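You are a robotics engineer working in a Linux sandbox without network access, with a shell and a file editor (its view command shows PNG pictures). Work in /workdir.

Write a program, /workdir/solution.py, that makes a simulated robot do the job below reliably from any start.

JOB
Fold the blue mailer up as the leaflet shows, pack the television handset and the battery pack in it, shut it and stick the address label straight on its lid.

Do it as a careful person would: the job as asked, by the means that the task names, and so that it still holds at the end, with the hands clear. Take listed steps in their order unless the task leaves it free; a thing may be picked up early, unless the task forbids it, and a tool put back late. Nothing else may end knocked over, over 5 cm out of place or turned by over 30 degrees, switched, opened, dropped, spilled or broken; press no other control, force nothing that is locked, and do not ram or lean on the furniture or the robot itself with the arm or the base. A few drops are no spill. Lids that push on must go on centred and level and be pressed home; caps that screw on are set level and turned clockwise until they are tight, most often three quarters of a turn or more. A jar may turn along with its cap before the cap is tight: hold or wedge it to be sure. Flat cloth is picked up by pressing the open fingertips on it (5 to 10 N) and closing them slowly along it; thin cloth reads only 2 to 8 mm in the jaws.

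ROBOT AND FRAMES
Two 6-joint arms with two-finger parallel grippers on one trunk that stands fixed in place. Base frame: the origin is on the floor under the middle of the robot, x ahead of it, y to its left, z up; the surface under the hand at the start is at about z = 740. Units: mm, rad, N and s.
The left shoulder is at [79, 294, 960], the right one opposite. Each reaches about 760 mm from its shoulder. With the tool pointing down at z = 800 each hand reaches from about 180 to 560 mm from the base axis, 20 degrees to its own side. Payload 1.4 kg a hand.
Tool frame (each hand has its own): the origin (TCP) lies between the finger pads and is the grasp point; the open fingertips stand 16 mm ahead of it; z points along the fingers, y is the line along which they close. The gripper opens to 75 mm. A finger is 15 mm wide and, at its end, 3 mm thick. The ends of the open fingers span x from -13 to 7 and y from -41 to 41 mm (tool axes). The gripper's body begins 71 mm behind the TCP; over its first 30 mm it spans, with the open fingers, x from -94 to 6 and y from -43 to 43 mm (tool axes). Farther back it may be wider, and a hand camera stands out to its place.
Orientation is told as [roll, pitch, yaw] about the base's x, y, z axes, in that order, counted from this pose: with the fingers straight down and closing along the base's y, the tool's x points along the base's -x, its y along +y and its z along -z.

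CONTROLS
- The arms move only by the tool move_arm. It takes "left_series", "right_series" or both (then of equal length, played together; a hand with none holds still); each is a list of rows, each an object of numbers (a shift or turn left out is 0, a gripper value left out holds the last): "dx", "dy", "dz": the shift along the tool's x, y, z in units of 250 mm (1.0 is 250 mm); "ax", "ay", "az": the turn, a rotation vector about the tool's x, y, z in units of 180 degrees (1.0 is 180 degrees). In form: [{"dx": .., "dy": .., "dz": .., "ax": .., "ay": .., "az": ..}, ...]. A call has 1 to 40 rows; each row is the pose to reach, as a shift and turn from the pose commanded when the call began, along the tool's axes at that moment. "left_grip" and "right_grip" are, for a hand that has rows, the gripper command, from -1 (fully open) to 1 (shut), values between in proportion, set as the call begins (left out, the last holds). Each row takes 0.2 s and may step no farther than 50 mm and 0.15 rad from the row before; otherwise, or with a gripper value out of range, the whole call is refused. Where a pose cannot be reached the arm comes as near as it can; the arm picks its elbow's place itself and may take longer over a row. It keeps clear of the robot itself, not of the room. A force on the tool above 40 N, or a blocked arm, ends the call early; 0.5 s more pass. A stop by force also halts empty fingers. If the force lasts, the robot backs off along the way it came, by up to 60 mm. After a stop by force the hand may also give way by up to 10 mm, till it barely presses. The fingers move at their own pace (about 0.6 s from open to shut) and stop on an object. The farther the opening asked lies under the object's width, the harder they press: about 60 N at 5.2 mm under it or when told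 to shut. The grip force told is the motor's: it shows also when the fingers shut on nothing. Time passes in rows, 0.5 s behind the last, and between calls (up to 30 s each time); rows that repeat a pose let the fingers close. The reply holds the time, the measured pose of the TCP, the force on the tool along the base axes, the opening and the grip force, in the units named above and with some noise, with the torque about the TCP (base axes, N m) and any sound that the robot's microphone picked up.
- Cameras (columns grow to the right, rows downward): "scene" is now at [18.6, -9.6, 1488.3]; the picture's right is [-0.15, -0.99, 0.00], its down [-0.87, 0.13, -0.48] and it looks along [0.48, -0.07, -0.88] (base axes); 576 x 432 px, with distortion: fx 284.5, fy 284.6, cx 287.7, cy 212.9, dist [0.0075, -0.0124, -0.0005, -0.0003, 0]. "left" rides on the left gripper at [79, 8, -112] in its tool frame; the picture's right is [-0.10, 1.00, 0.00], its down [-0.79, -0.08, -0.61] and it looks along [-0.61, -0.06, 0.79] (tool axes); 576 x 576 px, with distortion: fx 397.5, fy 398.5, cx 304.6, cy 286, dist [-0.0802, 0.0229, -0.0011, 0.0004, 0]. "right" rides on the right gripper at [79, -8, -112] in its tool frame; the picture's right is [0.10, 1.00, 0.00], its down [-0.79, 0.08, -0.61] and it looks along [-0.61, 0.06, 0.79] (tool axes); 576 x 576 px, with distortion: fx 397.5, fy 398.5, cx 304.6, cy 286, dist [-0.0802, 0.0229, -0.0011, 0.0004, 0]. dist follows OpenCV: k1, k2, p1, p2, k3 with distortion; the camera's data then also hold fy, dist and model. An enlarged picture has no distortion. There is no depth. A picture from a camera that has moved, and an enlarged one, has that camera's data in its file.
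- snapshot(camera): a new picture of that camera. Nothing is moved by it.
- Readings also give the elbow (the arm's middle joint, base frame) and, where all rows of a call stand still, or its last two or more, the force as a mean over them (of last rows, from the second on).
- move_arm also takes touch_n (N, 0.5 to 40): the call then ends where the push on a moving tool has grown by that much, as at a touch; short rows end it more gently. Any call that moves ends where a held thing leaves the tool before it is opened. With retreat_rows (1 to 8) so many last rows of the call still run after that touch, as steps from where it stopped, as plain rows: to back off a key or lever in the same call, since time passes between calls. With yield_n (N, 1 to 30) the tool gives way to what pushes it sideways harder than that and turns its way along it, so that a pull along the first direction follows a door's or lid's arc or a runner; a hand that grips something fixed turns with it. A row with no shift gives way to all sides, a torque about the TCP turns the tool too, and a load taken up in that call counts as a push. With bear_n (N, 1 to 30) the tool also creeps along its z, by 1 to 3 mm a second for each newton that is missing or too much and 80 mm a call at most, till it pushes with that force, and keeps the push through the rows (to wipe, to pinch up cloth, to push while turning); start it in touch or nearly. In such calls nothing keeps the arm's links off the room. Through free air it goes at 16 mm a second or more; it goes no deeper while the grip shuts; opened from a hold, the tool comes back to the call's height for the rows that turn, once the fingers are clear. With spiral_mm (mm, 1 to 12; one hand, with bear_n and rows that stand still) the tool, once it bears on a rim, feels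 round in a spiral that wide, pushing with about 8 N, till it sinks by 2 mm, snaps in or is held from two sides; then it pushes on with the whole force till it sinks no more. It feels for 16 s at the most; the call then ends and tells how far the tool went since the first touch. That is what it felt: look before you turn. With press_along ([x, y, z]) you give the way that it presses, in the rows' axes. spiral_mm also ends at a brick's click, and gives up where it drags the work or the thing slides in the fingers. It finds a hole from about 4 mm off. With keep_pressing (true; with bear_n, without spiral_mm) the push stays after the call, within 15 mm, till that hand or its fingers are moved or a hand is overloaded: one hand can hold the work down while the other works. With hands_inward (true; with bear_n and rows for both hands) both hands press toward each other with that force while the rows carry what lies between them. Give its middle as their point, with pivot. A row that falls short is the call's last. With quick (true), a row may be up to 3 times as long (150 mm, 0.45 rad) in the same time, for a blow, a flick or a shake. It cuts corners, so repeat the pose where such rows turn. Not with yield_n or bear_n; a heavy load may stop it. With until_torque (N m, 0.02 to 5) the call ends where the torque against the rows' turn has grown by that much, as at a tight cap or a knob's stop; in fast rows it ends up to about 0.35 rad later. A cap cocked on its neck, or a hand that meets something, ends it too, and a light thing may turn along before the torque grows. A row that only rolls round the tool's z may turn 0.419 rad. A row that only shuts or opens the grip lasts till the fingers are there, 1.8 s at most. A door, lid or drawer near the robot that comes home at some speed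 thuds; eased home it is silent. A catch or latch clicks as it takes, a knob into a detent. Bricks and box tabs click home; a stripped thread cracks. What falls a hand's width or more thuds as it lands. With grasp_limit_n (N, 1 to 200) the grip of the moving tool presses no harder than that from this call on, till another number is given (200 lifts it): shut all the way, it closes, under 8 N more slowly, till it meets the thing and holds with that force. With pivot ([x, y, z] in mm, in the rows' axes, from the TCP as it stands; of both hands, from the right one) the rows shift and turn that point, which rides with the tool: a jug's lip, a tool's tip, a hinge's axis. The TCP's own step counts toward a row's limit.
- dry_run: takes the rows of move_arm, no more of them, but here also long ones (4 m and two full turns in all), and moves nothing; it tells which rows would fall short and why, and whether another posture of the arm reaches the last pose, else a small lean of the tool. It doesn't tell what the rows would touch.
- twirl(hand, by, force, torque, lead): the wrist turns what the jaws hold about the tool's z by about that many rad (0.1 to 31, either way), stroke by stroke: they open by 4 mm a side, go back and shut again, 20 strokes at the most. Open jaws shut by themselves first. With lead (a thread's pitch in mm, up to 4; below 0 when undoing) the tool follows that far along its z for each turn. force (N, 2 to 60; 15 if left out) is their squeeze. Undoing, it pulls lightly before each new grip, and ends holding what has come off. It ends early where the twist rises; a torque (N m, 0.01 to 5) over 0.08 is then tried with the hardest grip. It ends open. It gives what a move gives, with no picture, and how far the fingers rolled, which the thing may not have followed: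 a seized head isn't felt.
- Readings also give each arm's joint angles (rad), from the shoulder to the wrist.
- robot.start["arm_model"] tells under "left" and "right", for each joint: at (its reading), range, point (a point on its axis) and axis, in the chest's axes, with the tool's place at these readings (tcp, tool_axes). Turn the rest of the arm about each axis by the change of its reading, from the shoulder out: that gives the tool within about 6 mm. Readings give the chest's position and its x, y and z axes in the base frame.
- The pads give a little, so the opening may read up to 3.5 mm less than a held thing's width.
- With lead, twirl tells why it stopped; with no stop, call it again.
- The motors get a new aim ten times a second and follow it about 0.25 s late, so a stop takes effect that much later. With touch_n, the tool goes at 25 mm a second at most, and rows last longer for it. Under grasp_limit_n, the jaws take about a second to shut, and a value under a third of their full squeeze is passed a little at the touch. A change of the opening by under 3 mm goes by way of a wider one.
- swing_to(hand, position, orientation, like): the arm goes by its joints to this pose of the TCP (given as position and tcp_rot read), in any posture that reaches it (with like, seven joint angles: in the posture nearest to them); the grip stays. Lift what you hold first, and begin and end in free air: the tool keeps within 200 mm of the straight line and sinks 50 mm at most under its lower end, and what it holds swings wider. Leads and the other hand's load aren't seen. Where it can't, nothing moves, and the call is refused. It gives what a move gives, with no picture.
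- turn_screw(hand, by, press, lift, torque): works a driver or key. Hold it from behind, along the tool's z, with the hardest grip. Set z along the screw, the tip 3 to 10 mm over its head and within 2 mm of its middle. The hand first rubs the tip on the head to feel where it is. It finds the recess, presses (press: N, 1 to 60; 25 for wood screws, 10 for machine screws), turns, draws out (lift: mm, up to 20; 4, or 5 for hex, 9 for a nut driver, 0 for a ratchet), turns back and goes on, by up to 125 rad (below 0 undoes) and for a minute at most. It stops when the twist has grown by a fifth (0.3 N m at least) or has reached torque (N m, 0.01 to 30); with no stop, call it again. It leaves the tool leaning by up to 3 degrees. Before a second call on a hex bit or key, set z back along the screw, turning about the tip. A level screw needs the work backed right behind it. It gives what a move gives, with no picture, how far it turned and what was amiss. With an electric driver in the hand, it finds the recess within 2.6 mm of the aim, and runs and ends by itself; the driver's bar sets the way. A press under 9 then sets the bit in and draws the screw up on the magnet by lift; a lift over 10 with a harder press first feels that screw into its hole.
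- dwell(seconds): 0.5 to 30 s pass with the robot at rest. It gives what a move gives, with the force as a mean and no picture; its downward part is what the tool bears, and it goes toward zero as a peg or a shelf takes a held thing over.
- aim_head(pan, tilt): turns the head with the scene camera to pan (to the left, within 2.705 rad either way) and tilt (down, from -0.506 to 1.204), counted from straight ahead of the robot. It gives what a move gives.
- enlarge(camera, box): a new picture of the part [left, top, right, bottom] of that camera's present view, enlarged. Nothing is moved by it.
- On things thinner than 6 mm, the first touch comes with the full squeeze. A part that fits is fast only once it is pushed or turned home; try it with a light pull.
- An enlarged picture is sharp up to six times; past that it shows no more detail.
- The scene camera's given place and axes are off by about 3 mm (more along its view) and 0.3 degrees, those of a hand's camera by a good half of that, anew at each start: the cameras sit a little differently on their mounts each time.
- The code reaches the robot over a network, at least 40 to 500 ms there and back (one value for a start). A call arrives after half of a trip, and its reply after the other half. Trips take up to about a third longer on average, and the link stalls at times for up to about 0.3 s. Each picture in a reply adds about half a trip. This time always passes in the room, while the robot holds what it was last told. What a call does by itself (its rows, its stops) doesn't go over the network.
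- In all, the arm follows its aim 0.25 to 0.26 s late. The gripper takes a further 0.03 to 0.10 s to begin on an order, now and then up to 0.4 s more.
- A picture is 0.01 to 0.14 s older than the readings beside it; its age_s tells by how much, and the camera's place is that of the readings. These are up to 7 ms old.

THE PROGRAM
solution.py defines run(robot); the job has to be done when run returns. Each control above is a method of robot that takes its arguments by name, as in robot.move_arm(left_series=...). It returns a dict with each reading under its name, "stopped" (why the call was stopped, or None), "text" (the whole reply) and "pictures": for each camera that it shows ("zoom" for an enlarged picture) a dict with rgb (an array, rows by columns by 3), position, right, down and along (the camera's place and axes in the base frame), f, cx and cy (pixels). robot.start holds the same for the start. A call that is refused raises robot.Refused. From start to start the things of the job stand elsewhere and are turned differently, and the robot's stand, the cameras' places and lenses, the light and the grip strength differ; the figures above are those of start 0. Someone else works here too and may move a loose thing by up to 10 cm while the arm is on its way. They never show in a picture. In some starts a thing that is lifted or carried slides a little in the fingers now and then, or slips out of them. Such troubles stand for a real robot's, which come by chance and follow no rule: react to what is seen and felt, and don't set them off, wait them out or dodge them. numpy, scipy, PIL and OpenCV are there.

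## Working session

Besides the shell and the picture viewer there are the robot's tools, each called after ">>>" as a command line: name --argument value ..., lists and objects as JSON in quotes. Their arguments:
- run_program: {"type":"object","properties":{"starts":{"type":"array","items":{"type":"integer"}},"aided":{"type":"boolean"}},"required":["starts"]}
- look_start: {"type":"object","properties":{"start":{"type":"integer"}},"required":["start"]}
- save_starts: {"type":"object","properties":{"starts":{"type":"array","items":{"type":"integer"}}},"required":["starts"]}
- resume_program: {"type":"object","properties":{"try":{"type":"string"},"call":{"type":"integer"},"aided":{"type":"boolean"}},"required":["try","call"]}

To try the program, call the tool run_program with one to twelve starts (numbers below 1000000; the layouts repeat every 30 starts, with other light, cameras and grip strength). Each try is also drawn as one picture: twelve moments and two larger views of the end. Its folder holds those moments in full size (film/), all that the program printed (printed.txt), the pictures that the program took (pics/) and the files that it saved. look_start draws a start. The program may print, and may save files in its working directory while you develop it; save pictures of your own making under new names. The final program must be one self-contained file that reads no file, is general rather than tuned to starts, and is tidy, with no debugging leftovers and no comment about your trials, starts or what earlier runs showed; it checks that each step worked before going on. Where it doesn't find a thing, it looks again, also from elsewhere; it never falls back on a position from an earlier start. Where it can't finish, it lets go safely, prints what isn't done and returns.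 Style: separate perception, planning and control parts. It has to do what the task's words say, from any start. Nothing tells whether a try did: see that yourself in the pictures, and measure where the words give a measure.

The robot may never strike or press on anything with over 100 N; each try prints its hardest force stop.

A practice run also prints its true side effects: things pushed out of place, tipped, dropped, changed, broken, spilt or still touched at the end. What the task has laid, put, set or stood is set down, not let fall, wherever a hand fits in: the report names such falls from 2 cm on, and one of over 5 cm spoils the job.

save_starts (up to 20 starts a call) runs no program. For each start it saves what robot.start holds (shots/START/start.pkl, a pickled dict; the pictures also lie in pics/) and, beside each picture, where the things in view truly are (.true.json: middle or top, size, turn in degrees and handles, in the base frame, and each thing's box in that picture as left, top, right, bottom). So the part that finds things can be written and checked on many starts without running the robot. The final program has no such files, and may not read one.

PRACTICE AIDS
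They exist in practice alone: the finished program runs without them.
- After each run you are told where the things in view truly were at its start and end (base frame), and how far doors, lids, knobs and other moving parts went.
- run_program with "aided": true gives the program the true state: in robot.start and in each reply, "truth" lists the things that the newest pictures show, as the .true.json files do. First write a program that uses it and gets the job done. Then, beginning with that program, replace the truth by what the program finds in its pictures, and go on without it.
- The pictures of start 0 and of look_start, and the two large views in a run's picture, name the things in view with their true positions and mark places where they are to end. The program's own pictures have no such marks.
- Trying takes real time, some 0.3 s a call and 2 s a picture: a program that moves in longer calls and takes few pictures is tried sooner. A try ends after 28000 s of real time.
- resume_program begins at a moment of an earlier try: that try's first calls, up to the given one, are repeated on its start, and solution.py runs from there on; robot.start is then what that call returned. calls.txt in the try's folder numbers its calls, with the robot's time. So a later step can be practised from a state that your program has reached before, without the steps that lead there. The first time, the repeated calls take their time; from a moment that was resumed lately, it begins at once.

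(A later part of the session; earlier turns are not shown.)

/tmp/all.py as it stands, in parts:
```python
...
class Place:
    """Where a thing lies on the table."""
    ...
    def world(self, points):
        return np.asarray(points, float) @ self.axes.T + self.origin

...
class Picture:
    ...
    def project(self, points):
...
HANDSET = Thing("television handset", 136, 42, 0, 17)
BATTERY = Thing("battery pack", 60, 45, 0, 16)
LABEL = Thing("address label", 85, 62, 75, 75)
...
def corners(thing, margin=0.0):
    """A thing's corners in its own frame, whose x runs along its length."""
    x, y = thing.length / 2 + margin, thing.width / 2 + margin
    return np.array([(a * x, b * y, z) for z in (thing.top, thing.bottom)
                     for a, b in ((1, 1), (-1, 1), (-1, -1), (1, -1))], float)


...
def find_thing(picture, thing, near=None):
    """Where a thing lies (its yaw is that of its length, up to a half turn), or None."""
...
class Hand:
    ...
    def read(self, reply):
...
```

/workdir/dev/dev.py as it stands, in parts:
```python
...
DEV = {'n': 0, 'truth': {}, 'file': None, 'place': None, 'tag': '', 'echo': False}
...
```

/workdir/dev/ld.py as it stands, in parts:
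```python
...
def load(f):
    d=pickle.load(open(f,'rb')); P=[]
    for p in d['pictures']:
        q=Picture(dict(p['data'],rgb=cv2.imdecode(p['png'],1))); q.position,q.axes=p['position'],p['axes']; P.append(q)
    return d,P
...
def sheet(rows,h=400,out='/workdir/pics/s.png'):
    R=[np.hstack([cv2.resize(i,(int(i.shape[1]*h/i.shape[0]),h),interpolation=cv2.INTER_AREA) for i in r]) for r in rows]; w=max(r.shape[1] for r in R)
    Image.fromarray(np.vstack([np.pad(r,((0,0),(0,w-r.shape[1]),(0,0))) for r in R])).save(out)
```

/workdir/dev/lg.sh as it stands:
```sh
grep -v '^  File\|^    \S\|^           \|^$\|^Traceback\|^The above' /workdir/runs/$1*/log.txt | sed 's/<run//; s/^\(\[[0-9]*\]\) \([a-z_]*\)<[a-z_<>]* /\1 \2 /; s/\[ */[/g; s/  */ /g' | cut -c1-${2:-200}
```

```bash
cd /workdir; cat dev/aided.py dev/r15.py; sed -n 1,113p dev/dev.py; grep -n "" runs/084_start3/log.txt | cut -c1-190 | tail -60
```

```text
from copy import deepcopy
def biased(j,name='blue mailer'):
    t=true_place(name); b=getattr(j,'frames',None)
    if not b: return t
    T,E=Place(*b[:3]),Place(*b[3:]); return Place(*E.world(T.local(t.origin))[:2],t.yaw+E.yaw-T.yaw)
def save_look(j,pictures,kind,**more):
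    P=[dict(png=cv2.imencode('.png',p.raw['rgb'])[1],data={k:v for k,v in p.raw.items() if k!='rgb'},position=p.position,axes=p.axes) for p in pictures]
    pickle.dump(dict(pictures=P,truth=deepcopy(DEV['truth']),n=DEV['n'],bias=None,frames=getattr(j,'frames',None),hands={s:(h.pose(),h.gap) for s,h in j.hands.items()},**more),open(f"{kind}_{DEV['n']:04d}.pkl",'wb'))
_init=Picture.__init__
def _pinit(self,data): _init(self,data); self.raw=data
Picture.__init__=_pinit
_look=Job.look
def aided_look(self, expected={}):
    if type(self.body.robot).__name__ == 'Sim':
        self.body.call('snapshot', camera='scene'); self.mailer = Mailer(true_place(), true_angles()); DEV['place'] = self.mailer.place; return
    DEV['n0']=DEV['n']; return _look(self,expected)
Job.look = aided_look
def fresh_truth(): return {k:a for k,a in true_angles().items() if DEV['truth'].get('blue mailer '+TRUTHNAME[k],{}).get('n',-1)>DEV['n0']}
def seen(j,pictures,expected,place,angles,agreement):
    m=j.mailer; save_look(j,pictures,'look',prior=(dict(vars(m.place)),dict(m.angles)),expected=expected,holder=j.holder,n0=DEV['n0'],got=(dict(vars(place)),angles))
    o=f"## ({place.x:.0f},{place.y:.0f},{place.yaw:.0f}) {agreement:.2f}"; T={}
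    if 'blue mailer' in DEV['truth']:
        t=biased(j); e=vec(place.x-t.x,place.y-t.y,wrap(place.yaw-t.yaw)); T=fresh_truth(); tilt=DEV['truth']['blue mailer'].get('tilt')
        if np.abs(e*(1,1,1.5)).max()>2.5: o+=f' err{e}'
        if tilt: o+=f' tilt{tilt}'
    A=true_angles(); P=dict(zip(CREASES,pack_angles(A)))
    for k,a in zip(CREASES,pack_angles(angles)):
        off=k in T and abs(a-P[k])>6
        if off or abs(a-dict(zip(CREASES,pack_angles(m.angles)))[k])>3 or k in expected: o+=f' {SHORT[k]}={a:.0f}'+(f'!{P[k]:.0f}' if off else '')+(f"(t{A['top',k[1]]:.0f})" if k[0]=='inner' and k in T and a>20 else '')
    log(o)
def mend(j):
    m=j.mailer; DEV['place']=m.place
    if 'blue mailer' not in DEV['truth']: return
    t=biased(j); T=fresh_truth(); A=true_angles()
    if t.distance(m.place)>12 or abs(wrap(t.yaw-m.place.yaw))>6: log('!!! mended place'); m.place=DEV['place']=t
    for k,a,b in zip(CREASES,pack_angles(m.angles),pack_angles(A)):
        if k in T and abs(a-b)>20:
            log('!!! mended',SHORT[k]); m.angles[k]=A[k]
            if k[0]=='inner': m.angles['top',k[1]]=A['top',k[1]]
DEV['seen']=seen; DEV['mend']=mend
_find=find_thing
def find_thing(picture,thing,near=None):
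    got=_find(picture,thing,near); j=DEV['job']; t=biased(j,thing.name) if thing.name in DEV['truth'] else None
    if t and thing is LABEL: t.yaw-=90
    save_look(j,[picture],'thing',thing=thing.name,near=near and vars(near))
    log('   found',thing.name,'near' if near else '',got and (vec(got.x,got.y,got.yaw),t and vec(got.x-t.x,got.y-t.y,wrap(got.yaw-t.yaw,180))))
    return got
def set_bias(j):
    if 'blue mailer' not in DEV['truth']: return
    t=true_place(); p=j.mailer.place; j.frames=(t.x,t.y,t.yaw,p.x,p.y,t.yaw+wrap(p.yaw-t.yaw)); log('bias',vec(*j.frames[3:])-j.frames[:3])
def things(j):
    for n in('television handset','battery pack','address label'):
        t=DEV['truth'].get(n)
        if t and DEV['n']-t['n']<8 and true_place().distance(true_place(n))<130: log('   ',n,true_place().local(vec(*t['centre'])).round(),round(wrap(t['yaw']-true_place().yaw)),t.get('tilt'))
QUIET=('scene','hand','park','checkpoint','bear','withdraw','calibrate','reach','lift_off','locate','take','grip_tray','release_tray','let_go','lay_aside','twist_ear','fold_wing','fold_flap','grip_wing','release_wing','wait','crease','hold_for')
def after(j,step):
    if 'pack' in step.name or 'label' in step.name: things(j)
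    if 'slide' not in step.name: checkpoint(j,str(DEV['n']+1))
    if time.time()-DEV['t0']>DEV.get('cap',3600): raise TimeoutError('cap')
def hook(name):
    j=DEV['job']
    if name in('label above','pinned'): save_look(j,[j.eyes.scene(j.mailer.place.world(np.array([(-130,-120,0),(130,120,120),(-130,120,120),(130,-120,0)]))),j.eyes.hand(RIGHT)],name.replace(' ','_'),mailer=dict(vars(j.mailer.place)))
_prepare=Job.prepare
def prepare(j):
    DEV['job']=j; _prepare(j); set_bias(j); checkpoint(j,'flat')
Job.prepare=prepare
def begin(): DEV.update(quiet=QUIET,after=after,hook=hook,t0=time.time()); log(time.ctime())
def rest(j):
    for c in(j.next_fold,j.next_packing,j.next_shutting,j.next_labelling): j.work_through(c)
    j.park()
_run=run
@guarded
def run(robot):
    begin(); _run(robot)


# ---- development helpers (never part of the final file) ----
import os, pickle, time
np.set_printoptions(precision=1, suppress=True, linewidth=200)
TRUTHNAME = {'front': 'front wall', 'back': 'back wall', 'lid': 'lid', 'flap': 'tuck flap'}
SHORT = {'front': 'F', 'back': 'B', 'lid': 'L', 'flap': 'T'}
for s_, w_ in ((1, 'right'), (-1, 'left')):
    for k_, t_, a_ in (('front ear', 'front ear', 'fe'), ('back ear', 'back ear', 'be'), ('wing', 'lid wing', 'w'), ('outer', 'outer wall', 'o'), ('top', 'wall top', 't'), ('inner', 'inner wall', 'i')):
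        TRUTHNAME[k_, s_] = w_ + ' ' + t_; SHORT[k_, s_] = w_[0].upper() + a_
DEV = {'n': 0, 'truth': {}, 'file': None, 'place': None, 'tag': '', 'echo': False}
def log(*a):
    line = ' '.join(str(x) for x in a)
    if DEV['echo']: print(line); return
    if DEV['file'] is None: DEV['file'] = open('log.txt', 'w')
    DEV['file'].write(line + '\n'); DEV['file'].flush()
def take_truth(reply):
    for t in reply.get('truth') or []: DEV['truth'][t['name']] = dict(t, n=DEV['n'])
def true_angles():
    return {k: DEV['truth'].get('blue mailer ' + n, {'now': 0.0})['now'] for k, n in TRUTHNAME.items()}
def true_place(name='blue mailer'):
    t = DEV['truth'][name]; return Place(t['centre'][0], t['centre'][1], t['yaw'])
def angle_text(A): return ' '.join(f'{SHORT[k]}={a:.0f}' + '?' * (DEV['truth'].get('blue mailer ' + TRUTHNAME[k], {}).get('n', 0) < DEV['n'] - DEV.get('age', 0)) for k, a in A.items() if abs(a) > 1.5)
def truth_text():
    if 'blue mailer' not in DEV['truth']: return ''
    p = true_place(); return f"box({p.x:.0f},{p.y:.0f},{p.yaw:.0f},t{DEV['truth']['blue mailer'].get('tilt')}) " + angle_text(true_angles())
def trace(body, name, reply):
    import sys
    DEV['n'] += 1; take_truth(reply)
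    f = sys._getframe(2); names = []
    while f and len(names) < 2:
        if f.f_code.co_name not in ('go', 'call', 'wait', '<lambda>', '<listcomp>', '<dictcomp>', 'move'): names.append(f.f_code.co_name)
        f = f.f_back
    o = f"[{DEV['n']}] {'<'.join(names)}"
    if 'left_position' in reply:
        P = DEV['place'] or Place(0, 0, 0); o += f" t={reply['t']:.0f}"
        for h in body.hands.values():
            if np.linalg.norm(h.read_tcp - getattr(h, 'logged', 0)) > 1.5 or abs(h.gap - getattr(h, 'lgap', 0)) > 1.5:
                o += f" |{h.name[0]}{P.local(h.point()).round().astype(int)} P{(h.push() @ P.axes).round(1)} g{h.gap:.0f}"+(f" plan{P.local(h.way.point+h.way.axes@(TIP-h.way.at)).round().astype(int)}{(h.way.force@P.axes).round().astype(int)}" if DEV.get('plan') else ''); h.logged = h.read_tcp; h.lgap = h.gap
        for line in reply['text'].split('\n'):
            if line and not line.startswith(('t:', 'left_', 'right_', 'chest', 'head', 'left joints', 'right joints', 'stops so far')): o += '\n      > ' + line[:200]
    quiet = DEV.get('quiet') and any(q in names[0] for q in DEV['quiet']) and '>' not in o
    if reply.get('truth') and not quiet:
        now = truth_text().split(); o += ' ' + ' '.join(x for x in now if x not in DEV.get('last', ()) and x[-1] != '?'); DEV['last'] = [x.rstrip('?') for x in now]
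    if type(body.robot).__name__ == 'Sim': o += '   ' + body.robot.contacts()
    if not quiet: log(o.rstrip())
def guarded(f):
    def run(robot):
        import traceback
        t0 = time.time(); take_truth(robot.start)
        try: f(robot)
        except Exception as e: log(traceback.format_exc()); print('EXC', repr(e)[:150])
        log('real time', round(time.time() - t0))
    return run
def enc(x, memo):
    t = type(x)
    if t.__name__ in ('Thing',): return ('@thing', x.name)
    if isinstance(x, tuple) and hasattr(x, '_fields'): return ('@nt', t.__name__, [enc(v, memo) for v in x])
    if t is set: return ('@set', [enc(v, memo) for v in x])
    if t in (list, tuple): return t(enc(v, memo) for v in x)
    if t is dict: return ('@dict', [(enc(k, memo), enc(v, memo)) for k, v in x.items()])
    if globals().get(t.__name__) is t and hasattr(x, '__dict__'):
        if id(x) in memo: return ('@ref', id(x))
        memo[id(x)] = 1
        return ('@obj', t.__name__, id(x), {k: enc(v, memo) for k, v in vars(x).items() if k not in ('robot', 'go') and not (t.__name__ == 'Picture' and k in ('rgb', 'blue', 'green', 'light', 'raw'))})
    return x
def dec(x, memo):
    if type(x) is tuple and x and isinstance(x[0], str):
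        if x[0] == '@thing': return [t for t in (HANDSET, BATTERY, LABEL, FEEDER) if t.name == x[1]][0]
        if x[0] == '@nt': return globals()[x[1]](*[dec(v, memo) for v in x[2]])
        if x[0] == '@dict': return {dec(k, memo): dec(v, memo) for k, v in x[1]}
        if x[0] == '@set': return {dec(v, memo) for v in x[1]}
        if x[0] == '@ref': return memo[x[1]]
        if x[0] == '@obj':
            o = memo[x[2]] = object.__new__(globals()[x[1]]); o.__dict__.update({k: dec(v, memo) for k, v in x[3].items()}); return o
    if type(x) in (list, tuple): return type(x)(dec(v, memo) for v in x)
    return x
def checkpoint(job, name):
    if type(job.body.robot).__name__ == 'Sim': return
    job.body.wait(0.5)
    pickle.dump((enc(job, {}), DEV['n'], DEV['truth']), open(f'ck_{name}.pkl', 'wb')); log(f"=== checkpoint {name} at call {DEV['n']}"); print('ck', name, DEV['n'])
def restore(robot, run, name):
    import glob
    x, DEV['n'], DEV['truth'] = pickle.load(open(glob.glob(f'/workdir/runs/{run}*/ck_{name}.pkl')[0], 'rb'))
    job = dec(x, {}); [setattr(h,'lead',np.zeros(6)) for h in job.hands.values()]; job.body.robot = robot; job.body.clicks = 0; DEV['job'] = job; job.go = job.body.go; DEV['place'] = job.mailer.place; take_truth(robot.start)
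    for h in job.hands.values():
        before = h.read_tcp; h.read(robot.start); log('restored', h.name, h.read_tcp - before)
    return job
BALLS=np.array([[93, 1, -121, 8], [89, 0, -35, 6], [-20, -16, -60, 17], [24, -106, -93, -6], [-44, -3, -216, 43], [-152, -44, -94, -6], [-114, 85, -103, -10], [-148, -5, -29, -31], [-118, -8, -197, 25], [-118, 0, -165, 32], [-80, -30, -28, 2], [18, 6, -155, 19], [-56, -27, -180, 14], [-173, -79, -72, -14], [-96, 16, -75, 8], [-32, 5, -176, 31], [-54, -4, -30, 10], [-88, -47, -76, 4]],float); BLINK=[5, 5, 5, 5, 5, 5, 5, 5, 4, 4, 5, 2, 4, 2, 5, 5, 5, 5]
def link_frames(arm,q):
    total,shift,out=np.eye(3),np.zeros(3),[]
    for point,axis,angle in zip(arm.points,arm.axes,q-arm.home):
        step=rotation(axis*angle); shift=shift+total@(point-step@point); total=total@step
        M=np.eye(4); M[:3,:3]=total; M[:3,3]=shift; out.append(M)
    return np.array(out)
def balls(arm,q,cache={}):
    key=arm.points[0,1]>0
    if key not in cache:
        T=np.eye(4); T[:3,3],T[:3,:3]=arm.pose(np.zeros(6)); cache[key]=np.linalg.inv(link_frames(arm,np.zeros(6)))@T
    M=(link_frames(arm,q)@cache[key])[BLINK]; return np.einsum('kij,kj->ki',M[:,:3,:3],BALLS[:,:3])+M[:,:3,3]
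def arms_gap(a,b):
    D=np.linalg.norm(a[:,None]-b[None],axis=2)-BALLS[:,3][:,None]-BALLS[:,3][None]; i,j=np.unravel_index(D.argmin(),D.shape)
    return D.min(),f'{BLINK[i]}{BALLS[i,:3].astype(int).tolist()}>{BLINK[j]}{BALLS[j,:3].astype(int).tolist()}'.replace(' ','')
def check_rows(body,rows):
    worst={}; q={s:h.arm.solve(h.told.tcp,h.told.axes,h.told.goal)[0] for s,h in body.hands.items()}
    for i in range(0,len(next(iter(rows.values())))):
        for s in rows:
            r=rows[s][i]; h=body.hands[s]; q[s]=h.arm.solve(r.tcp,r.axes,q[s])[0]
            for k,x in((h.name+' trunk',trunk_gap(r.tcp,r.axes)+8),(h.name+' joint',np.degrees(np.minimum(q[s]-h.arm.low,h.arm.high-q[s]).min())*4)):
                if x<worst.get(k,(8,))[0]: worst[k]=(round(x),i)
        x,w=arms_gap(*(balls(body.hands[s].arm,q[s]) for s in(LEFT,RIGHT)))
        if x<worst.get('arms',(8,))[0]: worst['arms']=(round(x),i,w)
    if worst: log('   NEAR',worst)
214:[417] insist<recover t=940 |r[231 -35 132] P[-0.   0.1 -0. ] g14 box(406,60,-92,t0)
215:[418] insist<recover t=941
216:[419] insist<recover t=943 |l[-322   40  133] P[ 0.   0.1 -0.1] g75
217:## (403,64,-92) 1.00 Li=186!179(t82)
218:   inside [np.float64(0.04), np.float64(0.0)]
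219:    television handset [ 1. 22. 12.] 1 0
220:=== checkpoint 424 at call 424
221:--- pack the battery pack (call 424)
222:   found battery pack  (array([476.8, 383.5, 182.2]), array([-2.2, -1.3,  0.2]))
223:   found battery pack near (array([475.8, 391.5, 182.5]), array([-3.2,  6.7,  0.5]))
224:   found battery pack near (array([478.5, 395. , 108. ]), array([ -0.5,  10.2, -74. ]))
225:!!! setback the fingers missed the battery pack
226:[435] insist<recover t=969 |r[231 -29 130] P[-0.   0.2  0.1] g14
227:[436] insist<recover t=970 |l[-323   48   88] P[-0.1  0.1 -0.5] g74
228:[437] insist<recover t=972 |l[-319   41  131] P[-0.1 -0.  -0.1] g74
229:## (403,64,-91) 1.00 Li=186!179(t82)
230:   inside [np.float64(0.03), np.float64(0.0)]
231:    television handset [ 1. 22. 12.] 1 0
232:=== checkpoint 442 at call 442
233:--- pack the battery pack (call 442)
234:   found battery pack  (array([476.8, 389.8, 194.5]), array([-2.2, -1. , -0.5]))
235:   found battery pack near (array([476. , 397.8, 195.2]), array([-2.9,  7. ,  0.2]))
236:   found battery pack near (array([479.8, 404. , 103.2]), array([ 0.8, 13.2, 88.2]))
237:!!! setback the fingers missed the battery pack
238:[453] insist<recover t=998 |r[230 -36 130] P[ 0.4 -0.4  0.3] g14
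239:[454] insist<recover t=999
240:[455] insist<recover t=1001 |l[-336   47  130] P[-0.   0.4 -0.6] g75
241:## (403,64,-91) 0.99 Li=186!179(t82)
242:   inside [np.float64(0.04), np.float64(0.0)]
243:    television handset [ 1. 22. 12.] 1 0
244:=== checkpoint 460 at call 460
245:--- pack the battery pack (call 460)
246:   found battery pack  (array([475.5, 398. , 193.8]), array([-2.4, -0.8,  0.7]))
247:   found battery pack near (array([474., 407., 193.]), array([-3.9,  8.2, -0. ]))
248:   found battery pack near (array([416., 379., 194.]), array([-1. ,  9.3, -0. ]))
249:   found battery pack near (array([414., 374., 194.]), array([-3. ,  4.3, -0. ]))
250:   found battery pack near (array([414.2, 380.2, 103.8]), array([-2.7, 10.5, 89.7]))
251:!!! setback the fingers missed the battery pack
252:[475] insist<recover t=1029 |r[230 -27 131] P[ 0.1 -0.1  0.1] g14 |l[-312  -14   88] P[ 0.3 -0.4  0.5] g75
253:[476] insist<recover t=1031 |l[-312  -16   87] P[ 0.2 -0.5  1.5] g75
254:[477] insist<recover t=1032 |l[-310  -23  132] P[ 0.4 -0.2  0.3] g75
255:## (403,64,-91) 1.00 Li=186!179(t82)
256:   inside [np.float64(0.04), np.float64(0.0)]
257:    television handset [ 1. 22. 12.] 1 0
258:=== checkpoint 482 at call 482
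259:--- pack the battery pack (call 482)
260:   found battery pack  (array([413.5, 377.5, 194. ]), array([-1.5, -1.2, -0. ]))
261:   found battery pack near (array([412. , 384.5, 194.2]), array([-3. ,  5.8,  0.2]))
262:   found battery pack near (array([414. , 390. , 112.5]), array([ -1. ,  11.3, -81.5]))
263:!!! setback the fingers missed the battery pack
264:[493] insist<recover t=1059 |r[231 -37 127] P[0.  0.3 0.1] g14
265:[494] insist<recover t=1060 |l[-323  -10   85] P[ 0.3 -0.1  0.3] g75
266:[495] insist<recover t=1062 |l[-318  -20  129] P[0.2 0.  0.3] g75
267:## (403,64,-91) 0.99 Li=186!179(t82)
268:   inside [np.float64(0.04), np.float64(0.0)]
269:    television handset [ 1. 22. 12.] 1 0
270:=== checkpoint 500 at call 500
271:[501] insist<recover t=1070 |r[232 -36 130] P[0.  0.3 0.1] g14
272:[502] insist<recover t=1072 |l[-231  -42  127] P[ 0.2 -0.3 -0. ] g14
273:real time 1696
```

```bash
cd /workdir; cat src/b_things.py; ls runs/084_start3 | head -80
```

```text
# ======================================================================================
# Perception: the loose things
# ======================================================================================

Thing = namedtuple("Thing", "name length width bottom top")
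HANDSET = Thing("television handset", 136, 42, 0, 17)
BATTERY = Thing("battery pack", 60, 45, 0, 16)
LABEL = Thing("address label", 85, 62, 75, 75)
FEEDER = Thing("label feeder", 122, 122, 0, 75)


def corners(thing, margin=0.0):
    """A thing's corners in its own frame, whose x runs along its length."""
    x, y = thing.length / 2 + margin, thing.width / 2 + margin
    return np.array([(a * x, b * y, z) for z in (thing.top, thing.bottom)
                     for a, b in ((1, 1), (-1, 1), (-1, -1), (1, -1))], float)


def feeder_of(label):
    """The feeder's place from that of the label, whose x points to its free end."""
    return Place(*label.world(-40 * U)[:2], label.yaw)


def ramp(values, zero, one):
    return np.clip((values - zero) / (one - zero), 0, 1)


def outline_layer(picture, thing):
    """For each pixel, from 0 to 1, how far it may belong to the thing."""
    if thing is LABEL:
        return (ramp(picture.light - 2.5 * picture.green, 1.3, 1.55)
                * ramp(np.abs(picture.blue), 0.55, 0.35))
    foreign = [ramp(picture.green, -0.04, -0.11), ramp(picture.light, 0.6, 0.35),
               ramp(picture.blue, -0.25, -0.6)]
    return np.max(foreign, 0) * ramp(picture.blue, 0.45, 0.25)


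def looks_like(picture, thing, place):
    """Whether the print and the surroundings at a place are those of the thing."""
    def share(mask, margin=-3.0, shift=0.0):
        face = place.world(corners(thing, margin)[:4] + shift * U)
        total, area = cover(mask.astype(np.float32), picture.project(face))
        return total / max(area, 1)

    if thing is BATTERY:
        return share((picture.green > 0.3) & (picture.blue < -0.6)) > 0.5
    if thing is HANDSET:
        red = (picture.green < -0.3) & (picture.blue < -0.3)
        keys = picture.light > 1.2 * cv2.blur(picture.light, (15, 15))
        return 0.002 < share(red) < 0.1 and share(keys) > 0.03
    dark = (picture.light < 0.8) & (picture.blue < 0.5)
    return 0.02 < share(picture.light < 1.15) < 0.5 and share(dark, 20) - share(dark) / 3 > 0.3


def cover(layer, polygon):
    """The sum of a layer over a convex polygon, and the polygon's area."""
    low = np.clip(np.floor(polygon.min(0)).astype(int) - 1, 0, None)
    patch = layer[low[1]:max(int(polygon[:, 1].max()) + 3, 0),
                  low[0]:max(int(polygon[:, 0].max()) + 3, 0)]
    if patch.size == 0:
        return 0.0, 0.0
    fine = np.zeros(np.array(patch.shape) * 4, np.uint8)
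    hull = cv2.convexHull(np.round(((polygon - low) * 4 + 1.5) * 16).astype(np.int32))
    cv2.fillConvexPoly(fine, hull, 255, shift=4)
    mask = cv2.resize(fine, patch.shape[::-1], interpolation=cv2.INTER_AREA) / 255
    return (mask * patch).sum(), mask.sum()


def climb(score, start, steps, rounds=5):
    """Maximise a score by trying steps along each unknown, halving them round by round."""
    best, value = np.array(start, float), score(start)
    for size in 0.5 ** np.arange(rounds):
        for _ in range(8):
            before = value
            for move in np.vstack([steps, -steps]) * size:
                trial = score(best + move)
                if trial > value:
                    best, value = best + move, trial
            if value == before:
                break
    return best, value


def find_thing(picture, thing, near=None):
    """Where a thing lies (its yaw is that of its length, up to a half turn), or None."""
    layer = outline_layer(picture, thing)
    scale = picture.focal[0] / np.linalg.norm(picture.position - vec(400, 0, TABLE))
    layer = np.maximum(layer, _small_holes(layer, (50 * scale) ** 2))

    def score(p):
        total, area = cover(layer, picture.project(Place(*p).world(corners(thing))))
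        return total - area / 2

    for guess in _candidates(picture, thing, layer, near):
        place = Place(*climb(score, guess, np.diag([4.0, 4.0, 4.0]))[0])
        outline = picture.project(place.world(corners(thing)))
        total, area = cover(layer, outline)
        wide_total, wide_area = cover(layer, picture.project(place.world(corners(thing, 10))))
        shown = area / cv2.contourArea(cv2.convexHull(outline.astype(np.float32)))
        whole = shown > (0.55 if near else 0.95) and total > 0.82 * area
        alone = wide_total - total < 0.4 * (wide_area - area)
        if DEV.get("v"): print("   cand", thing.name, guess, whole, round(total / max(area, 1), 2), round((wide_total - total) / max(wide_area - area, 1), 2), looks_like(picture, thing, place))  # DEV
        if whole and alone and looks_like(picture, thing, place):
            return replace(place, yaw=180 + wrap(place.yaw, 180))
    return None


def _small_holes(layer, largest):
    labels, _ = ndimage.label(layer < 0.5)
    holes = (np.bincount(labels.ravel()) < largest)[labels] & (labels > 0)
    return cv2.dilate(holes.astype(np.float32), np.ones((3, 3)))


def _candidates(picture, thing, layer, near):
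    """The few places where a patch of about the thing's shape stands out best."""
    cell, radius = 4.0, 24
    view = TopView(picture, thing.top, cell)
    layer = np.nan_to_num(picture.sample(layer, picture.project(view.points)), nan=0.6)
    layer = np.pad(layer, radius, constant_values=0.6)
    grid = np.stack(np.mgrid[-radius:radius + 1, -radius:radius + 1], -1) * cell
    yaws, scores = np.arange(0, 180, 10.0), []
    for yaw in yaws:
        beyond = (np.abs(grid @ turn(UP, yaw)[:2, :2]) - corners(thing)[0, :2]).max(-1)
        inner, ring = beyond < 0, (beyond > 8) & (beyond < 24)
        template = (inner / inner.sum() - ring / ring.sum()).astype(np.float32)
        scores.append(cv2.matchTemplate(layer, template, cv2.TM_CCORR))
    best, turns = np.max(scores, 0), yaws[np.argmax(scores, 0)]
    if near:
        best[np.linalg.norm(view.points - near.origin, axis=-1) > 170] = 0
    best[view.points[..., 0] > (620 if thing is LABEL else 780)] = 0
    for _ in range(6):
        index = np.unravel_index(best.argmax(), best.shape)
        if best[index] < 0.45:
            return
        yield vec(*view.points[index][:2], turns[index])
        best[np.linalg.norm(view.points - view.points[index], axis=-1) < 50] = 0


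def hindrances(picture):
    """A grid, with its origin and cell, of what the sliding blank should keep clear of."""
    view = TopView(picture, 0, 2.5)
    foreign = ~(view.table | view.card) & (view.points[..., 0] > 275)
    foreign |= view.points[..., 0] < 165
    rows, columns = foreign.shape
    return foreign.reshape(rows // 4, 4, columns // 4, 4).mean((1, 3)) > 0.7, view.low, 10.0
calls.txt
ck_108.pkl
ck_137.pkl
ck_153.pkl
ck_170.pkl
ck_183.pkl
ck_194.pkl
ck_218.pkl
ck_229.pkl
ck_253.pkl
ck_269.pkl
ck_300.pkl
ck_311.pkl
ck_331.pkl
ck_347.pkl
ck_379.pkl
ck_389.pkl
ck_406.pkl
ck_424.pkl
ck_442.pkl
ck_460.pkl
ck_482.pkl
ck_500.pkl
ck_92.pkl
ck_flat.pkl
film
film.png
log.txt
look_0091.pkl
look_0107.pkl
look_0120.pkl
look_0136.pkl
look_0152.pkl
look_0169.pkl
look_0182.pkl
look_0193.pkl
look_0217.pkl
look_0228.pkl
look_0252.pkl
look_0268.pkl
look_0299.pkl
look_0310.pkl
look_0330.pkl
look_0346.pkl
look_0378.pkl
look_0388.pkl
look_0405.pkl
look_0423.pkl
look_0441.pkl
look_0459.pkl
look_0481.pkl
look_0499.pkl
pics
printed.txt
solution.py
thing_0017.pkl
thing_0019.pkl
thing_0021.pkl
thing_0023.pkl
thing_0030.pkl
thing_0032.pkl
thing_0391.pkl
thing_0393.pkl
thing_0395.pkl
thing_0408.pkl
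thing_0410.pkl
thing_0412.pkl
thing_0426.pkl
thing_0428.pkl
thing_0430.pkl
thing_0444.pkl
thing_0446.pkl
thing_0448.pkl
thing_0462.pkl
thing_0464.pkl
thing_0466.pkl
thing_0468.pkl
thing_0470.pkl
thing_0484.pkl
thing_0486.pkl
```

```bash
cd /workdir; cat dev/ld.py; for s in 0 1 2 3 4 5 6 8 11 17; do echo "== $s"; grep -n "found\|missed\|no longer" runs/084_start$s/log.txt | sed 's/array//g; s/  */ /g' | cut -c1-110 | head -24; done
```

```text
exec(open('/workdir/dev/h.py').read())
import pickle,glob
def load(f):
    d=pickle.load(open(f,'rb')); P=[]
    for p in d['pictures']:
        q=Picture(dict(p['data'],rgb=cv2.imdecode(p['png'],1))); q.position,q.axes=p['position'],p['axes']; P.append(q)
    return d,P
def truth_of(d):
    T=d['truth']; t=T['blue mailer']; b=d['bias'] or (0,0,0)
    A={k:T.get('blue mailer '+n,{'now':0.0})['now'] for k,n in TRUTHNAME.items()}
    fresh={k for k,n in TRUTHNAME.items() if T.get('blue mailer '+n,{}).get('n',-1)>d['n0']}
    if d.get('frames'):
        T_,E_=Place(*d['frames'][:3]),Place(*d['frames'][3:]); return Place(*E_.world(T_.local(vec(*t['centre'])))[:2],t['yaw']+E_.yaw-T_.yaw),A,fresh
    return Place(t['centre'][0]+b[0],t['centre'][1]+b[1],t['yaw']+b[2]),A,fresh
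def overlay(p,place,A,col=(255,255,0),im=None):
    im=np.clip(p.rgb,0,255).astype(np.uint8).copy() if im is None else im; F=panel_frames(A)
    for k,q in PANELS.items():
        px=p.project(place.world(q.outline@F[k][0].T+F[k][1])); cv2.polylines(im,[np.round(px*16).astype(np.int32)],True,col,1,cv2.LINE_AA,4)
    return im
def sheet(rows,h=400,out='/workdir/pics/s.png'):
    R=[np.hstack([cv2.resize(i,(int(i.shape[1]*h/i.shape[0]),h),interpolation=cv2.INTER_AREA) for i in r]) for r in rows]; w=max(r.shape[1] for r in R)
    Image.fromarray(np.vstack([np.pad(r,((0,0),(0,w-r.shape[1]),(0,0))) for r in R])).save(out)
== 0
4: found television handset (([402.8, 303.5, 207. ]), ([ 6.8, -1.5, 0. ]))
5: found battery pack (([654.8, 234.2, 106. ]), ([ 5.8, -2.8, -1. ]))
6: found television handset near (([406.2, 304.8, 207. ]), ([10.2, -0.2, 0. ]))
7: found television handset near (([406.8, 303.8, 207. ]), ([10.8, -1.2, 0. ]))
174: found television handset (([325. , 369.8, 180.5]), ([-11. , -3.8, 0.8]))
175: found television handset near None
176:!!! setback the television handset is no longer where it was
184: found television handset (([324.8, 369.8, 180. ]), ([-11.3, -3.8, 0.3]))
185: found television handset near None
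186:!!! setback the television handset is no longer where it was
194: found television handset (([325.8, 369.8, 180. ]), ([-10.3, -3.8, 0.3]))
195: found television handset near None
196:!!! setback the television handset is no longer where it was
204: found television handset (([325.8, 369.8, 180. ]), ([-10.3, -3.8, 0.3]))
205: found television handset near None
206:!!! setback the television handset is no longer where it was
214: found television handset (([326. , 370.5, 181. ]), ([-10. , -3.1, 1.3]))
215: found television handset near (([334.2, 376.2, 179.2]), ([-1.8, 2.7, -0.4]))
216: found television handset near (([327.2, 377.5, 178. ]), ([-8.8, 3.9, -1.7]))
224: found battery pack (([656. , 232.2, 106. ]), ([-2.2, -1.4, -0.7]))
225: found battery pack near (([663.5, 231.2, 106.5]), ([ 5.3, -2.4, -0.2]))
226: found battery pack near None
227:!!! setback the battery pack is no longer where it was
241: found battery pack (([656. , 232.2, 106. ]), ([-2.2, -1.4, -0.7]))
== 1
4: found television handset (([289.5, 230. , 151. ]), ([-6.5, 3. , 1. ]))
5: found battery pack (([424.2, 252.8, 174.8]), ([-5.8, 2.8, -0.2]))
6: found television handset near (([285.5, 233.8, 149.2]), ([-10.5, 6.8, -0.8]))
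7: found television handset near (([285.2, 234.2, 146.5]), ([-10.8, 7.2, -3.5]))
8: found battery pack near (([421.2, 256.5, 173.2]), ([-8.8, 6.5, -1.8]))
9: found battery pack near (([421.5, 258. , 173.2]), ([-8.5, 8. , -1.8]))
== 2
4: found television handset (([394. , 411.5, 239. ]), ([ 4. , -5.5, 0. ]))
5: found battery pack (([585. , 276.5, 194. ]), ([ 4. , -3.5, 0. ]))
6: found battery pack near (([588.2, 276.8, 193.8]), ([ 7.2, -3.2, -0.2]))
7: found battery pack near (([589., 276., 194.]), ([ 8., -4., 0.]))
165: found television handset (([394. , 411.5, 238.5]), ([-2.9, -3. , -0.6]))
166: found television handset near (([396.8, 418.5, 239.2]), ([-0.1, 4. , 0.2]))
167: found television handset near (([397.8, 418. , 238.8]), ([ 0.9, 3.5, -0.3]))
175: found battery pack (([470. , 370.5, 180. ]), ([-0.9, -2.1, -0.1]))
176: found battery pack near (([469.2, 380. , 179.8]), ([-1.7, 7.4, -0.3]))
177: found battery pack near (([470.8, 381.5, 179.2]), ([-0.2, 8.9, -0.8]))
269: found address label (([ 482.2, -356.2, 210.8]), ([-0.8, 1.1, -0.3]))
282: found address label (([ 482.2, -356.2, 210.8]), ([-0.8, 1.1, -0.3]))
293: found address label (([ 482.2, -356. , 211.5]), ([-0.8, 1.4, 0.4]))
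295: found address label near (([ 486.2, -358. , 211. ]), ([ 3.2, -0.6, -0.1]))
311:!!! setback the robot refused: it found no way there; nothing moved
355:!!! setback the robot refused: it found no way there; nothing moved
== 3
4: found television handset (([323. , 279.5, 253.5]), ([-5. , 1.5, -0.5]))
5: found battery pack (([423.2, 213.5, 130.8]), ([-3.8, 1.5, -0.2]))
6: found television handset near (([322.2, 283.8, 254. ]), ([-5.8, 5.8, 0. ]))
7: found television handset near (([323. , 283.8, 254.2]), ([-5. , 5.8, 0.2]))
8: found battery pack near (([421.2, 215.5, 130.8]), ([-5.8, 3.5, -0.2]))
9: found battery pack near (([423. , 217.5, 125.5]), ([-4. , 5.5, -5.5]))
200: found television handset (([333. , 375. , 180.8]), ([-3. , -1.7, 0.7]))
201: found television handset near (([331.8, 380.2, 179. ]), ([-4.2, 3.6, -1. ]))
202: found television handset near (([333.2, 382. , 178.2]), ([-2.7, 5.3, -1.8]))
210: found battery pack (([478. , 374.2, 180.2]), ([-2. , -1.5, 0.2]))
211: found battery pack near (([476.5, 382.2, 180. ]), ([-3.5, 6.5, -0. ]))
212: found battery pack near (([477., 388., 93.]), ([ -3. , 12.2, -87. ]))
213:!!! setback the fingers missed the battery pack
222: found battery pack (([476.8, 383.5, 182.2]), ([-2.2, -1.3, 0.2]))
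223: found battery pack near (([475.8, 391.5, 182.5]), ([-3.2, 6.7, 0.5]))
224: found battery pack near (([478.5, 395. , 108. ]), ([ -0.5, 10.2, -74. ]))
225:!!! setback the fingers missed the battery pack
234: found battery pack (([476.8, 389.8, 194.5]), ([-2.2, -1. , -0.5]))
235: found battery pack near (([476. , 397.8, 195.2]), ([-2.9, 7. , 0.2]))
236: found battery pack near (([479.8, 404. , 103.2]), ([ 0.8, 13.2, 88.2]))
237:!!! setback the fingers missed the battery pack
246: found battery pack (([475.5, 398. , 193.8]), ([-2.4, -0.8, 0.7]))
247: found battery pack near (([474., 407., 193.]), ([-3.9, 8.2, -0. ]))
248: found battery pack near (([416., 379., 194.]), ([-1. , 9.3, -0. ]))
== 4
4: found television handset (([246. , 120. , 124.8]), ([-6. , -3. , -0.2]))
5: found battery pack (([426.8, 106.5, 184.5]), ([-4.2, -3.5, 0.5]))
6: found television handset near (([244.5, 124.8, 124. ]), ([-7.5, 1.8, -1. ]))
7: found television handset near (([244.2, 124.5, 124.8]), ([-7.8, 1.5, -0.2]))
8: found battery pack near (([425.2, 108. , 183.2]), ([-5.8, -2. , -0.8]))
9: found battery pack near (([425. , 109.8, 179.2]), ([-6. , -0.2, -4.8]))
181: found television handset (([336.2, 373. , 181. ]), ([-0.7, -3.2, 0.8]))
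182: found television handset near (([335.2, 379. , 179.5]), ([-1.7, 2.8, -0.7]))
183: found television handset near (([336.2, 380.5, 178.5]), ([-0.7, 4.3, -1.7]))
191: found battery pack (([474.5, 374.2, 182.5]), ([ 1.5, -3.4, -0.7]))
192: found battery pack near (([475.5, 382.5, 184. ]), ([2.5, 4.8, 0.8]))
193: found battery pack near (([479. , 387.2, 103. ]), ([ 6. , 9.6, -80.2]))
194:!!! setback the fingers missed the battery pack
203: found battery pack (([471. , 386.5, 188. ]), ([ 1.1, -3.2, -0.2]))
204: found battery pack near (([472. , 395.5, 189. ]), ([2.1, 5.8, 0.8]))
205: found battery pack near (([476.5, 400. , 102.8]), ([ 6.6, 10.3, -85.4]))
206:!!! setback the fingers missed the battery pack
215: found battery pack (([466.2, 399. , 193. ]), ([ 0.4, -3.7, -0.2]))
216: found battery pack near (([467.8, 408.5, 193.8]), ([1.9, 5.8, 0.6]))
217: found battery pack near (([473. , 412.8, 105.8]), ([ 7.1, 10.1, -87.4]))
218:!!! setback the fingers missed the battery pack
227: found battery pack (([463.5, 407.2, 196. ]), ([ 1.6, -3.4, -1.2]))
228: found battery pack near (([464. , 416.5, 197.5]), ([2.1, 5.9, 0.3]))
229: found battery pack near (([467.8, 416.8, 103.5]), ([ 5.9, 6.1, 86.3]))
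== 5
4: found television handset (([546. , 142.8, 225.5]), ([-1. , -6.2, -0.5]))
5: found battery pack (([435.8, 168.5, 265.5]), ([ 1.8, -4.5, -1.5]))
7: found television handset near (([541.8, 134.2, 225.2]), ([ -5.2, -14.8, -0.8]))
8: found television handset near (([514. , 120.2, 224. ]), ([-33. , -28.8, -2. ]))
10: found television handset near (([577.8, 127.5, 225.5]), ([ 30.8, -21.5, -0.5]))
15: found television handset (([546.2, 143.5, 225.5]), ([-0.8, -5.5, -0.5]))
16: found battery pack (([435.8, 168.5, 265.5]), ([ 1.8, -4.5, -1.5]))
17: found television handset near (([519.8, 129.8, 225.5]), ([-27.2, -19.2, -0.5]))
18: found television handset near (([560. , 131.2, 225. ]), ([ 13. , -17.8, -1. ]))
19: found television handset near (([558.8, 131. , 225.2]), ([ 11.8, -18. , -0.8]))
20: found television handset near (([559.2, 130. , 225. ]), ([ 12.2, -19. , -1. ]))
21: found battery pack near (([439.5, 161.8, 266. ]), ([ 5.5, -11.2, -1. ]))
22: found battery pack near (([440.8, 161.2, 265. ]), ([ 6.8, -11.8, -2. ]))
== 6
4: found television handset (([343.8, 362.2, 106.2]), ([-3.2, -5.8, 0.2]))
5: found battery pack (([526.5, 406.2, 173.5]), ([-1.5, -4.8, -0.5]))
6: found television handset near (([343. , 371. , 106.8]), ([-4. , 3. , 0.8]))
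7: found television handset near (([344.2, 373. , 106.8]), ([-2.8, 5. , 0.8]))
160: found television handset (([336.2, 369. , 180.5]), ([-2.4, -3.6, 1. ]))
161: found television handset near (([338.8, 377. , 179.5]), ([0.1, 4.4, 0. ]))
162: found television handset near (([341.5, 378.5, 178.2]), ([ 2.9, 5.9, -1.2]))
173: found television handset (([362. , 304. , 149.5]), ([-3. , -1.3, 0. ]))
174: found television handset near (([363.5, 308. , 149.2]), ([-1.5, 2.7, -0.2]))
175: found television handset near (([365. , 308.5, 146.5]), ([-0. , 3.2, -3. ]))
183: found battery pack (([527. , 404.2, 173. ]), ([-0.9, -1.6, -0.5]))
184: found battery pack near (([527.8, 411. , 172.8]), ([-0.2, 5.1, -0.7]))
185: found battery pack near None
186:!!! setback the battery pack is no longer where it was
== 8
4: found television handset (([326.5, 458. , 165.5]), ([ 6.5, -10. , -1.5]))
5: found battery pack (([576., 219., 212.]), ([ 0., -15., -1.]))
6: found battery pack near (([585.5, 211. , 212. ]), ([ 9.5, -23. , -1. ]))
7: found battery pack near (([587., 210., 212.]), ([ 11., -24., -1.]))
147: found television handset (([337.2, 452.8, 164.2]), ([-2.9, -1.6, 0.2]))
148: found television handset near (([338.8, 456.8, 163. ]), ([-1.4, 2.4, -1. ]))
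149: found television handset near (([339.8, 457.5, 163.2]), ([-0.4, 3.1, -0.8]))
157: found battery pack (([476. , 371.2, 177.5]), ([-2.1, -0.9, -0.5]))
158: found battery pack near (([477.5, 375.2, 178. ]), ([-0.6, 3.1, -0. ]))
159: found battery pack near (([480.5, 380. , 108. ]), ([ 2.4, 7.9, -70. ]))
160:!!! setback the fingers missed the battery pack
169: found battery pack (([471. , 377.8, 193.5]), ([-2.4, -0.6, 0.5]))
170: found battery pack near (([472.5, 382.5, 193.5]), ([-0.9, 4.1, 0.5]))
171: found battery pack near (([470. , 384.5, 90.5]), ([-3.4, 6.1, 77.5]))
172:!!! setback the fingers missed the battery pack
181: found battery pack (([471.2, 383.2, 186.5]), ([-1.4, -0.2, 0.5]))
182: found battery pack near (([473. , 388. , 186.5]), ([0.3, 4.6, 0.5]))
183: found battery pack near (([476., 391., 109.]), ([ 3.3, 7.6, -77. ]))
184:!!! setback the fingers missed the battery pack
193: found battery pack (([468.2, 388. , 191. ]), ([-2.7, -0.5, -0. ]))
194: found battery pack near (([470. , 392.5, 191.2]), ([-0.9, 4. , 0.2]))
195: found battery pack near (([468. , 396. , 97.2]), ([-2.9, 7.5, 86.2]))
196:!!! setback the fingers missed the battery pack
205: found battery pack (([468.5, 394.2, 187.8]), ([-1.7, -0.3, -0.3]))
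== 11
4: found television handset (([300. , 170. , 194.5]), ([-8. , -7. , -0.5]))
5: found battery pack (([450.2, 92.2, 171.5]), ([-6.8, -6.8, -0.5]))
6: found television handset near (([301.5, 171.2, 194.5]), ([-6.5, -5.8, -0.5]))
7: found television handset near (([301. , 170.5, 194. ]), ([-7. , -6.5, -1. ]))
8: found battery pack near (([454.2, 90.8, 171.2]), ([-2.8, -8.2, -0.8]))
9: found battery pack near (([454., 92., 167.]), ([-3., -7., -5.]))
198: found television handset (([334. , 373.8, 182. ]), ([-2.6, -2.7, 0.4]))
199: found television handset near (([332.8, 379. , 180. ]), ([-3.8, 2.5, -1.6]))
200: found television handset near (([333.8, 380.2, 179.5]), ([-2.8, 3.8, -2.1]))
208: found battery pack (([473. , 374.5, 183.5]), ([-0.6, -3. , -0.1]))
209: found battery pack near (([472.5, 382.5, 184. ]), ([-1.1, 5. , 0.4]))
210: found battery pack near (([475.5, 386. , 109. ]), ([ 1.9, 8.5, -74.6]))
211:!!! setback the fingers missed the battery pack
220: found battery pack (([466.5, 387.2, 189.5]), ([-0.2, -3.3, -0.1]))
221: found battery pack near (([466., 396., 190.]), ([-0.7, 5.5, 0.4]))
222: found battery pack near (([470.5, 399.5, 107. ]), ([ 3.8, 9. , -82.6]))
223:!!! setback the fingers missed the battery pack
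232: found battery pack (([463.2, 395. , 195.2]), ([-0.5, -2.5, -0.3]))
233: found battery pack near (([462. , 403.5, 196. ]), ([-1.7, 6. , 0.4]))
234: found battery pack near (([462. , 404.2, 95.5]), ([-1.7, 6.7, 79.9]))
235:!!! setback the fingers missed the battery pack
244: found battery pack (([464. , 398.5, 191.5]), ([-0.8, -3. , -1.1]))
245: found battery pack near (([463. , 407.2, 192.8]), ([-1.8, 5.7, 0.2]))
246: found battery pack near (([468.2, 410.2, 107.5]), ([ 3.5, 8.7, -85.1]))
== 17
5: found television handset (([405. , 493.5, 133.2]), ([12. , -4.5, -3.8]))
6: found battery pack (([396.2, 356.8, 267.5]), ([11.2, -4.2, 0.5]))
7: found battery pack near (([404. , 354.5, 267.5]), ([19. , -6.5, 0.5]))
8: found battery pack near (([406.2, 354.8, 266.5]), ([21.2, -6.2, -0.5]))
```

```bash
cd /workdir; cat > /tmp/t1.py <<'E'
exec(open('/workdir/dev/ld.py').read())
import sys
rows=[[]]
for a in sys.argv[1:]:
    s,n=a.split(':'); f=sorted(glob.glob(f'/workdir/runs/084_start{s}/thing_*.pkl'))[int(n)]
    d,P=load(f); p=P[0]; th=[t for t in (HANDSET,BATTERY,LABEL) if t.name==d['thing']][0]
    im=np.clip(p.rgb,0,255).astype(np.uint8).copy()
    DEV['v']=1; near=d['near'] and Place(**d['near']); print(f); got=find_thing(p,th,near)
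    for pl,c in ((near,(255,255,0)),(got,(255,0,255))):
        if pl: cv2.polylines(im,[np.round(p.project(pl.world(corners(th)[:4]))).astype(np.int32)],True,c,1,cv2.LINE_AA)
    if len(rows[-1])==4: rows.append([])
    rows[-1].append(im)
sheet(rows,420)
E
python3 /tmp/t1.py 3:10 3:11 0:5 0:17 6:12 5:3 5:4 3:5
```

```text
/workdir/runs/084_start3/thing_0410.pkl
   cand battery pack [476. 380.   0.] True 0.99 0.09 TrueTraceback (most recent call last):
  File "/tmp/t1.py", line 8, in <module>
    DEV['v']=1; near=d['near'] and Place(**d['near']); print(f); got=find_thing(p,th,near)
                                                                     ~~~~~~~~~~^^^^^^^^^^^
  File "/workdir/dev/aided.py", line 43, in find_thing
    got=_find(picture,thing,near); j=DEV['job']; t=biased(j,thing.name) if thing.name in DEV['truth'] else None
                                     ~~~^^^^^^^
KeyError: 'job'
```

View /workdir/pics/s.png

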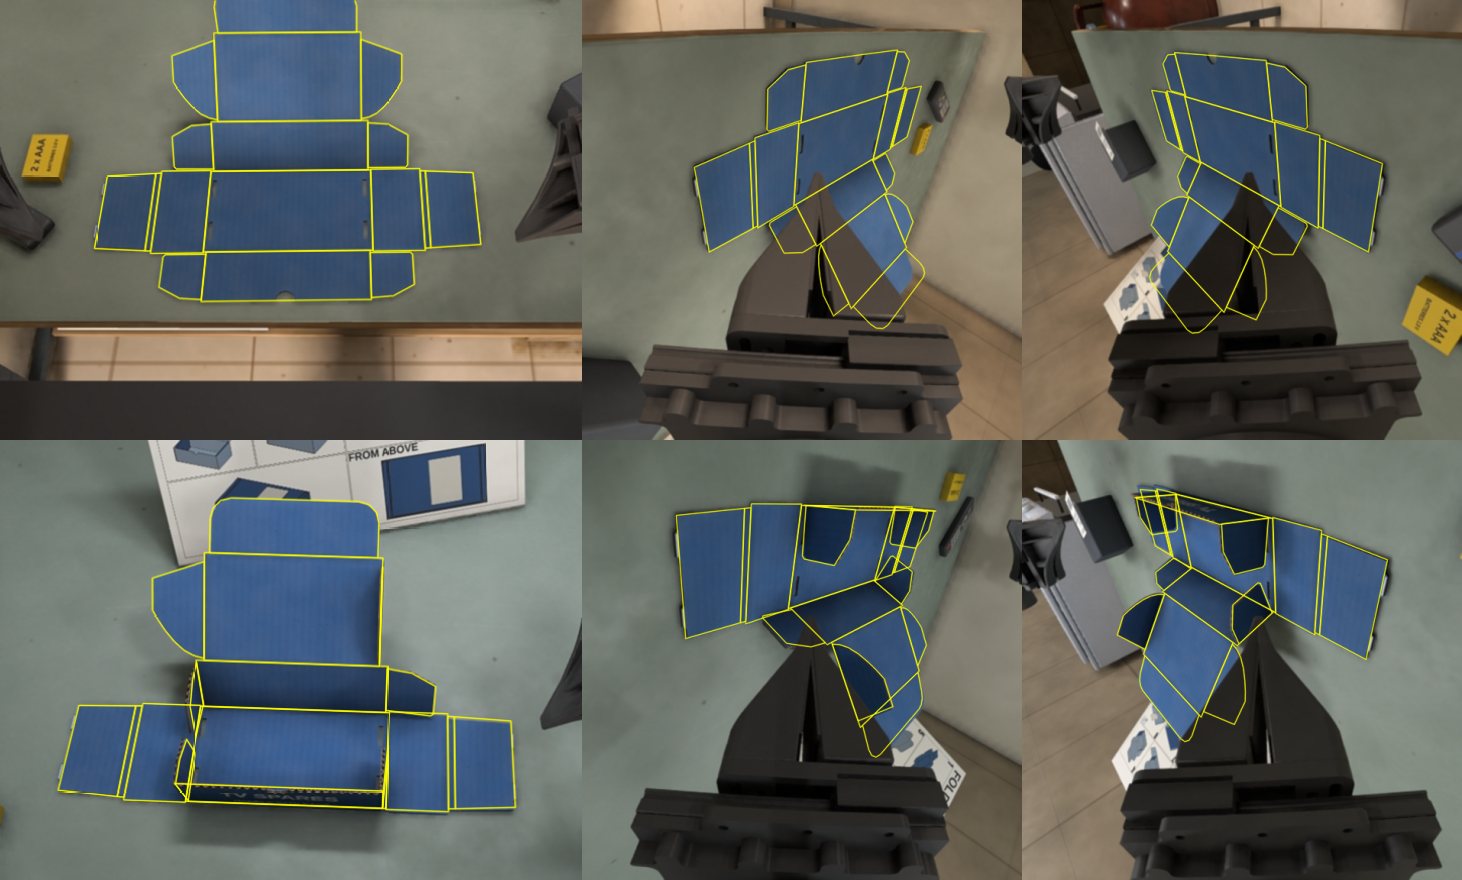

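```bash
cd /workdir; sed -i 's/got=find_thing(p,th,near)/got=_find(p,th,near)/' /tmp/t1.py; python3 /tmp/t1.py 3:10 3:11 0:5 0:17 6:12 5:3 5:4 3:5
```

```text
/workdir/runs/084_start3/thing_0410.pkl
   cand battery pack [476. 380.   0.] True 0.99 0.09 True
/workdir/runs/084_start3/thing_0412.pkl
   cand battery pack [476. 388.  90.] True 0.91 0.34 True
/workdir/runs/084_start0/thing_0320.pkl
   cand television handset [332. 376.   0.] True 0.88 0.42 True
   cand television handset [428. 240. 160.] True 0.96 0.43 False
   cand television handset [444. 452.  10.] True 0.97 0.5 False
   cand television handset [240. 264.  90.] True 0.9 0.62 False
   cand television handset [280. 376.   0.] True 0.88 0.42 True
/workdir/runs/084_start0/thing_0387.pkl
   cand battery pack [728. 336.  40.] True 0.94 0.4 False
   cand battery pack [664. 156. 100.] True 0.99 0.56 False
   cand battery pack [612. 228.  20.] False 0.72 0.03 True
/workdir/runs/084_start6/thing_0351.pkl
   cand battery pack [528. 416.  80.] True 0.95 0.42 True
   cand battery pack [596. 308. 110.] True 0.98 0.5 False
   cand battery pack [432. 336.  50.] True 0.95 0.42 False
/workdir/runs/084_start5/thing_0023.pkl
   cand television handset [516. 120.  40.] True 0.87 0.03 True
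/workdir/runs/084_start5/thing_0025.pkl
   cand television handset [576. 132.  50.] True 0.98 0.4 True
/workdir/runs/084_start3/thing_0032.pkl
   cand battery pack [420. 216. 130.] True 0.99 0.29 True
```

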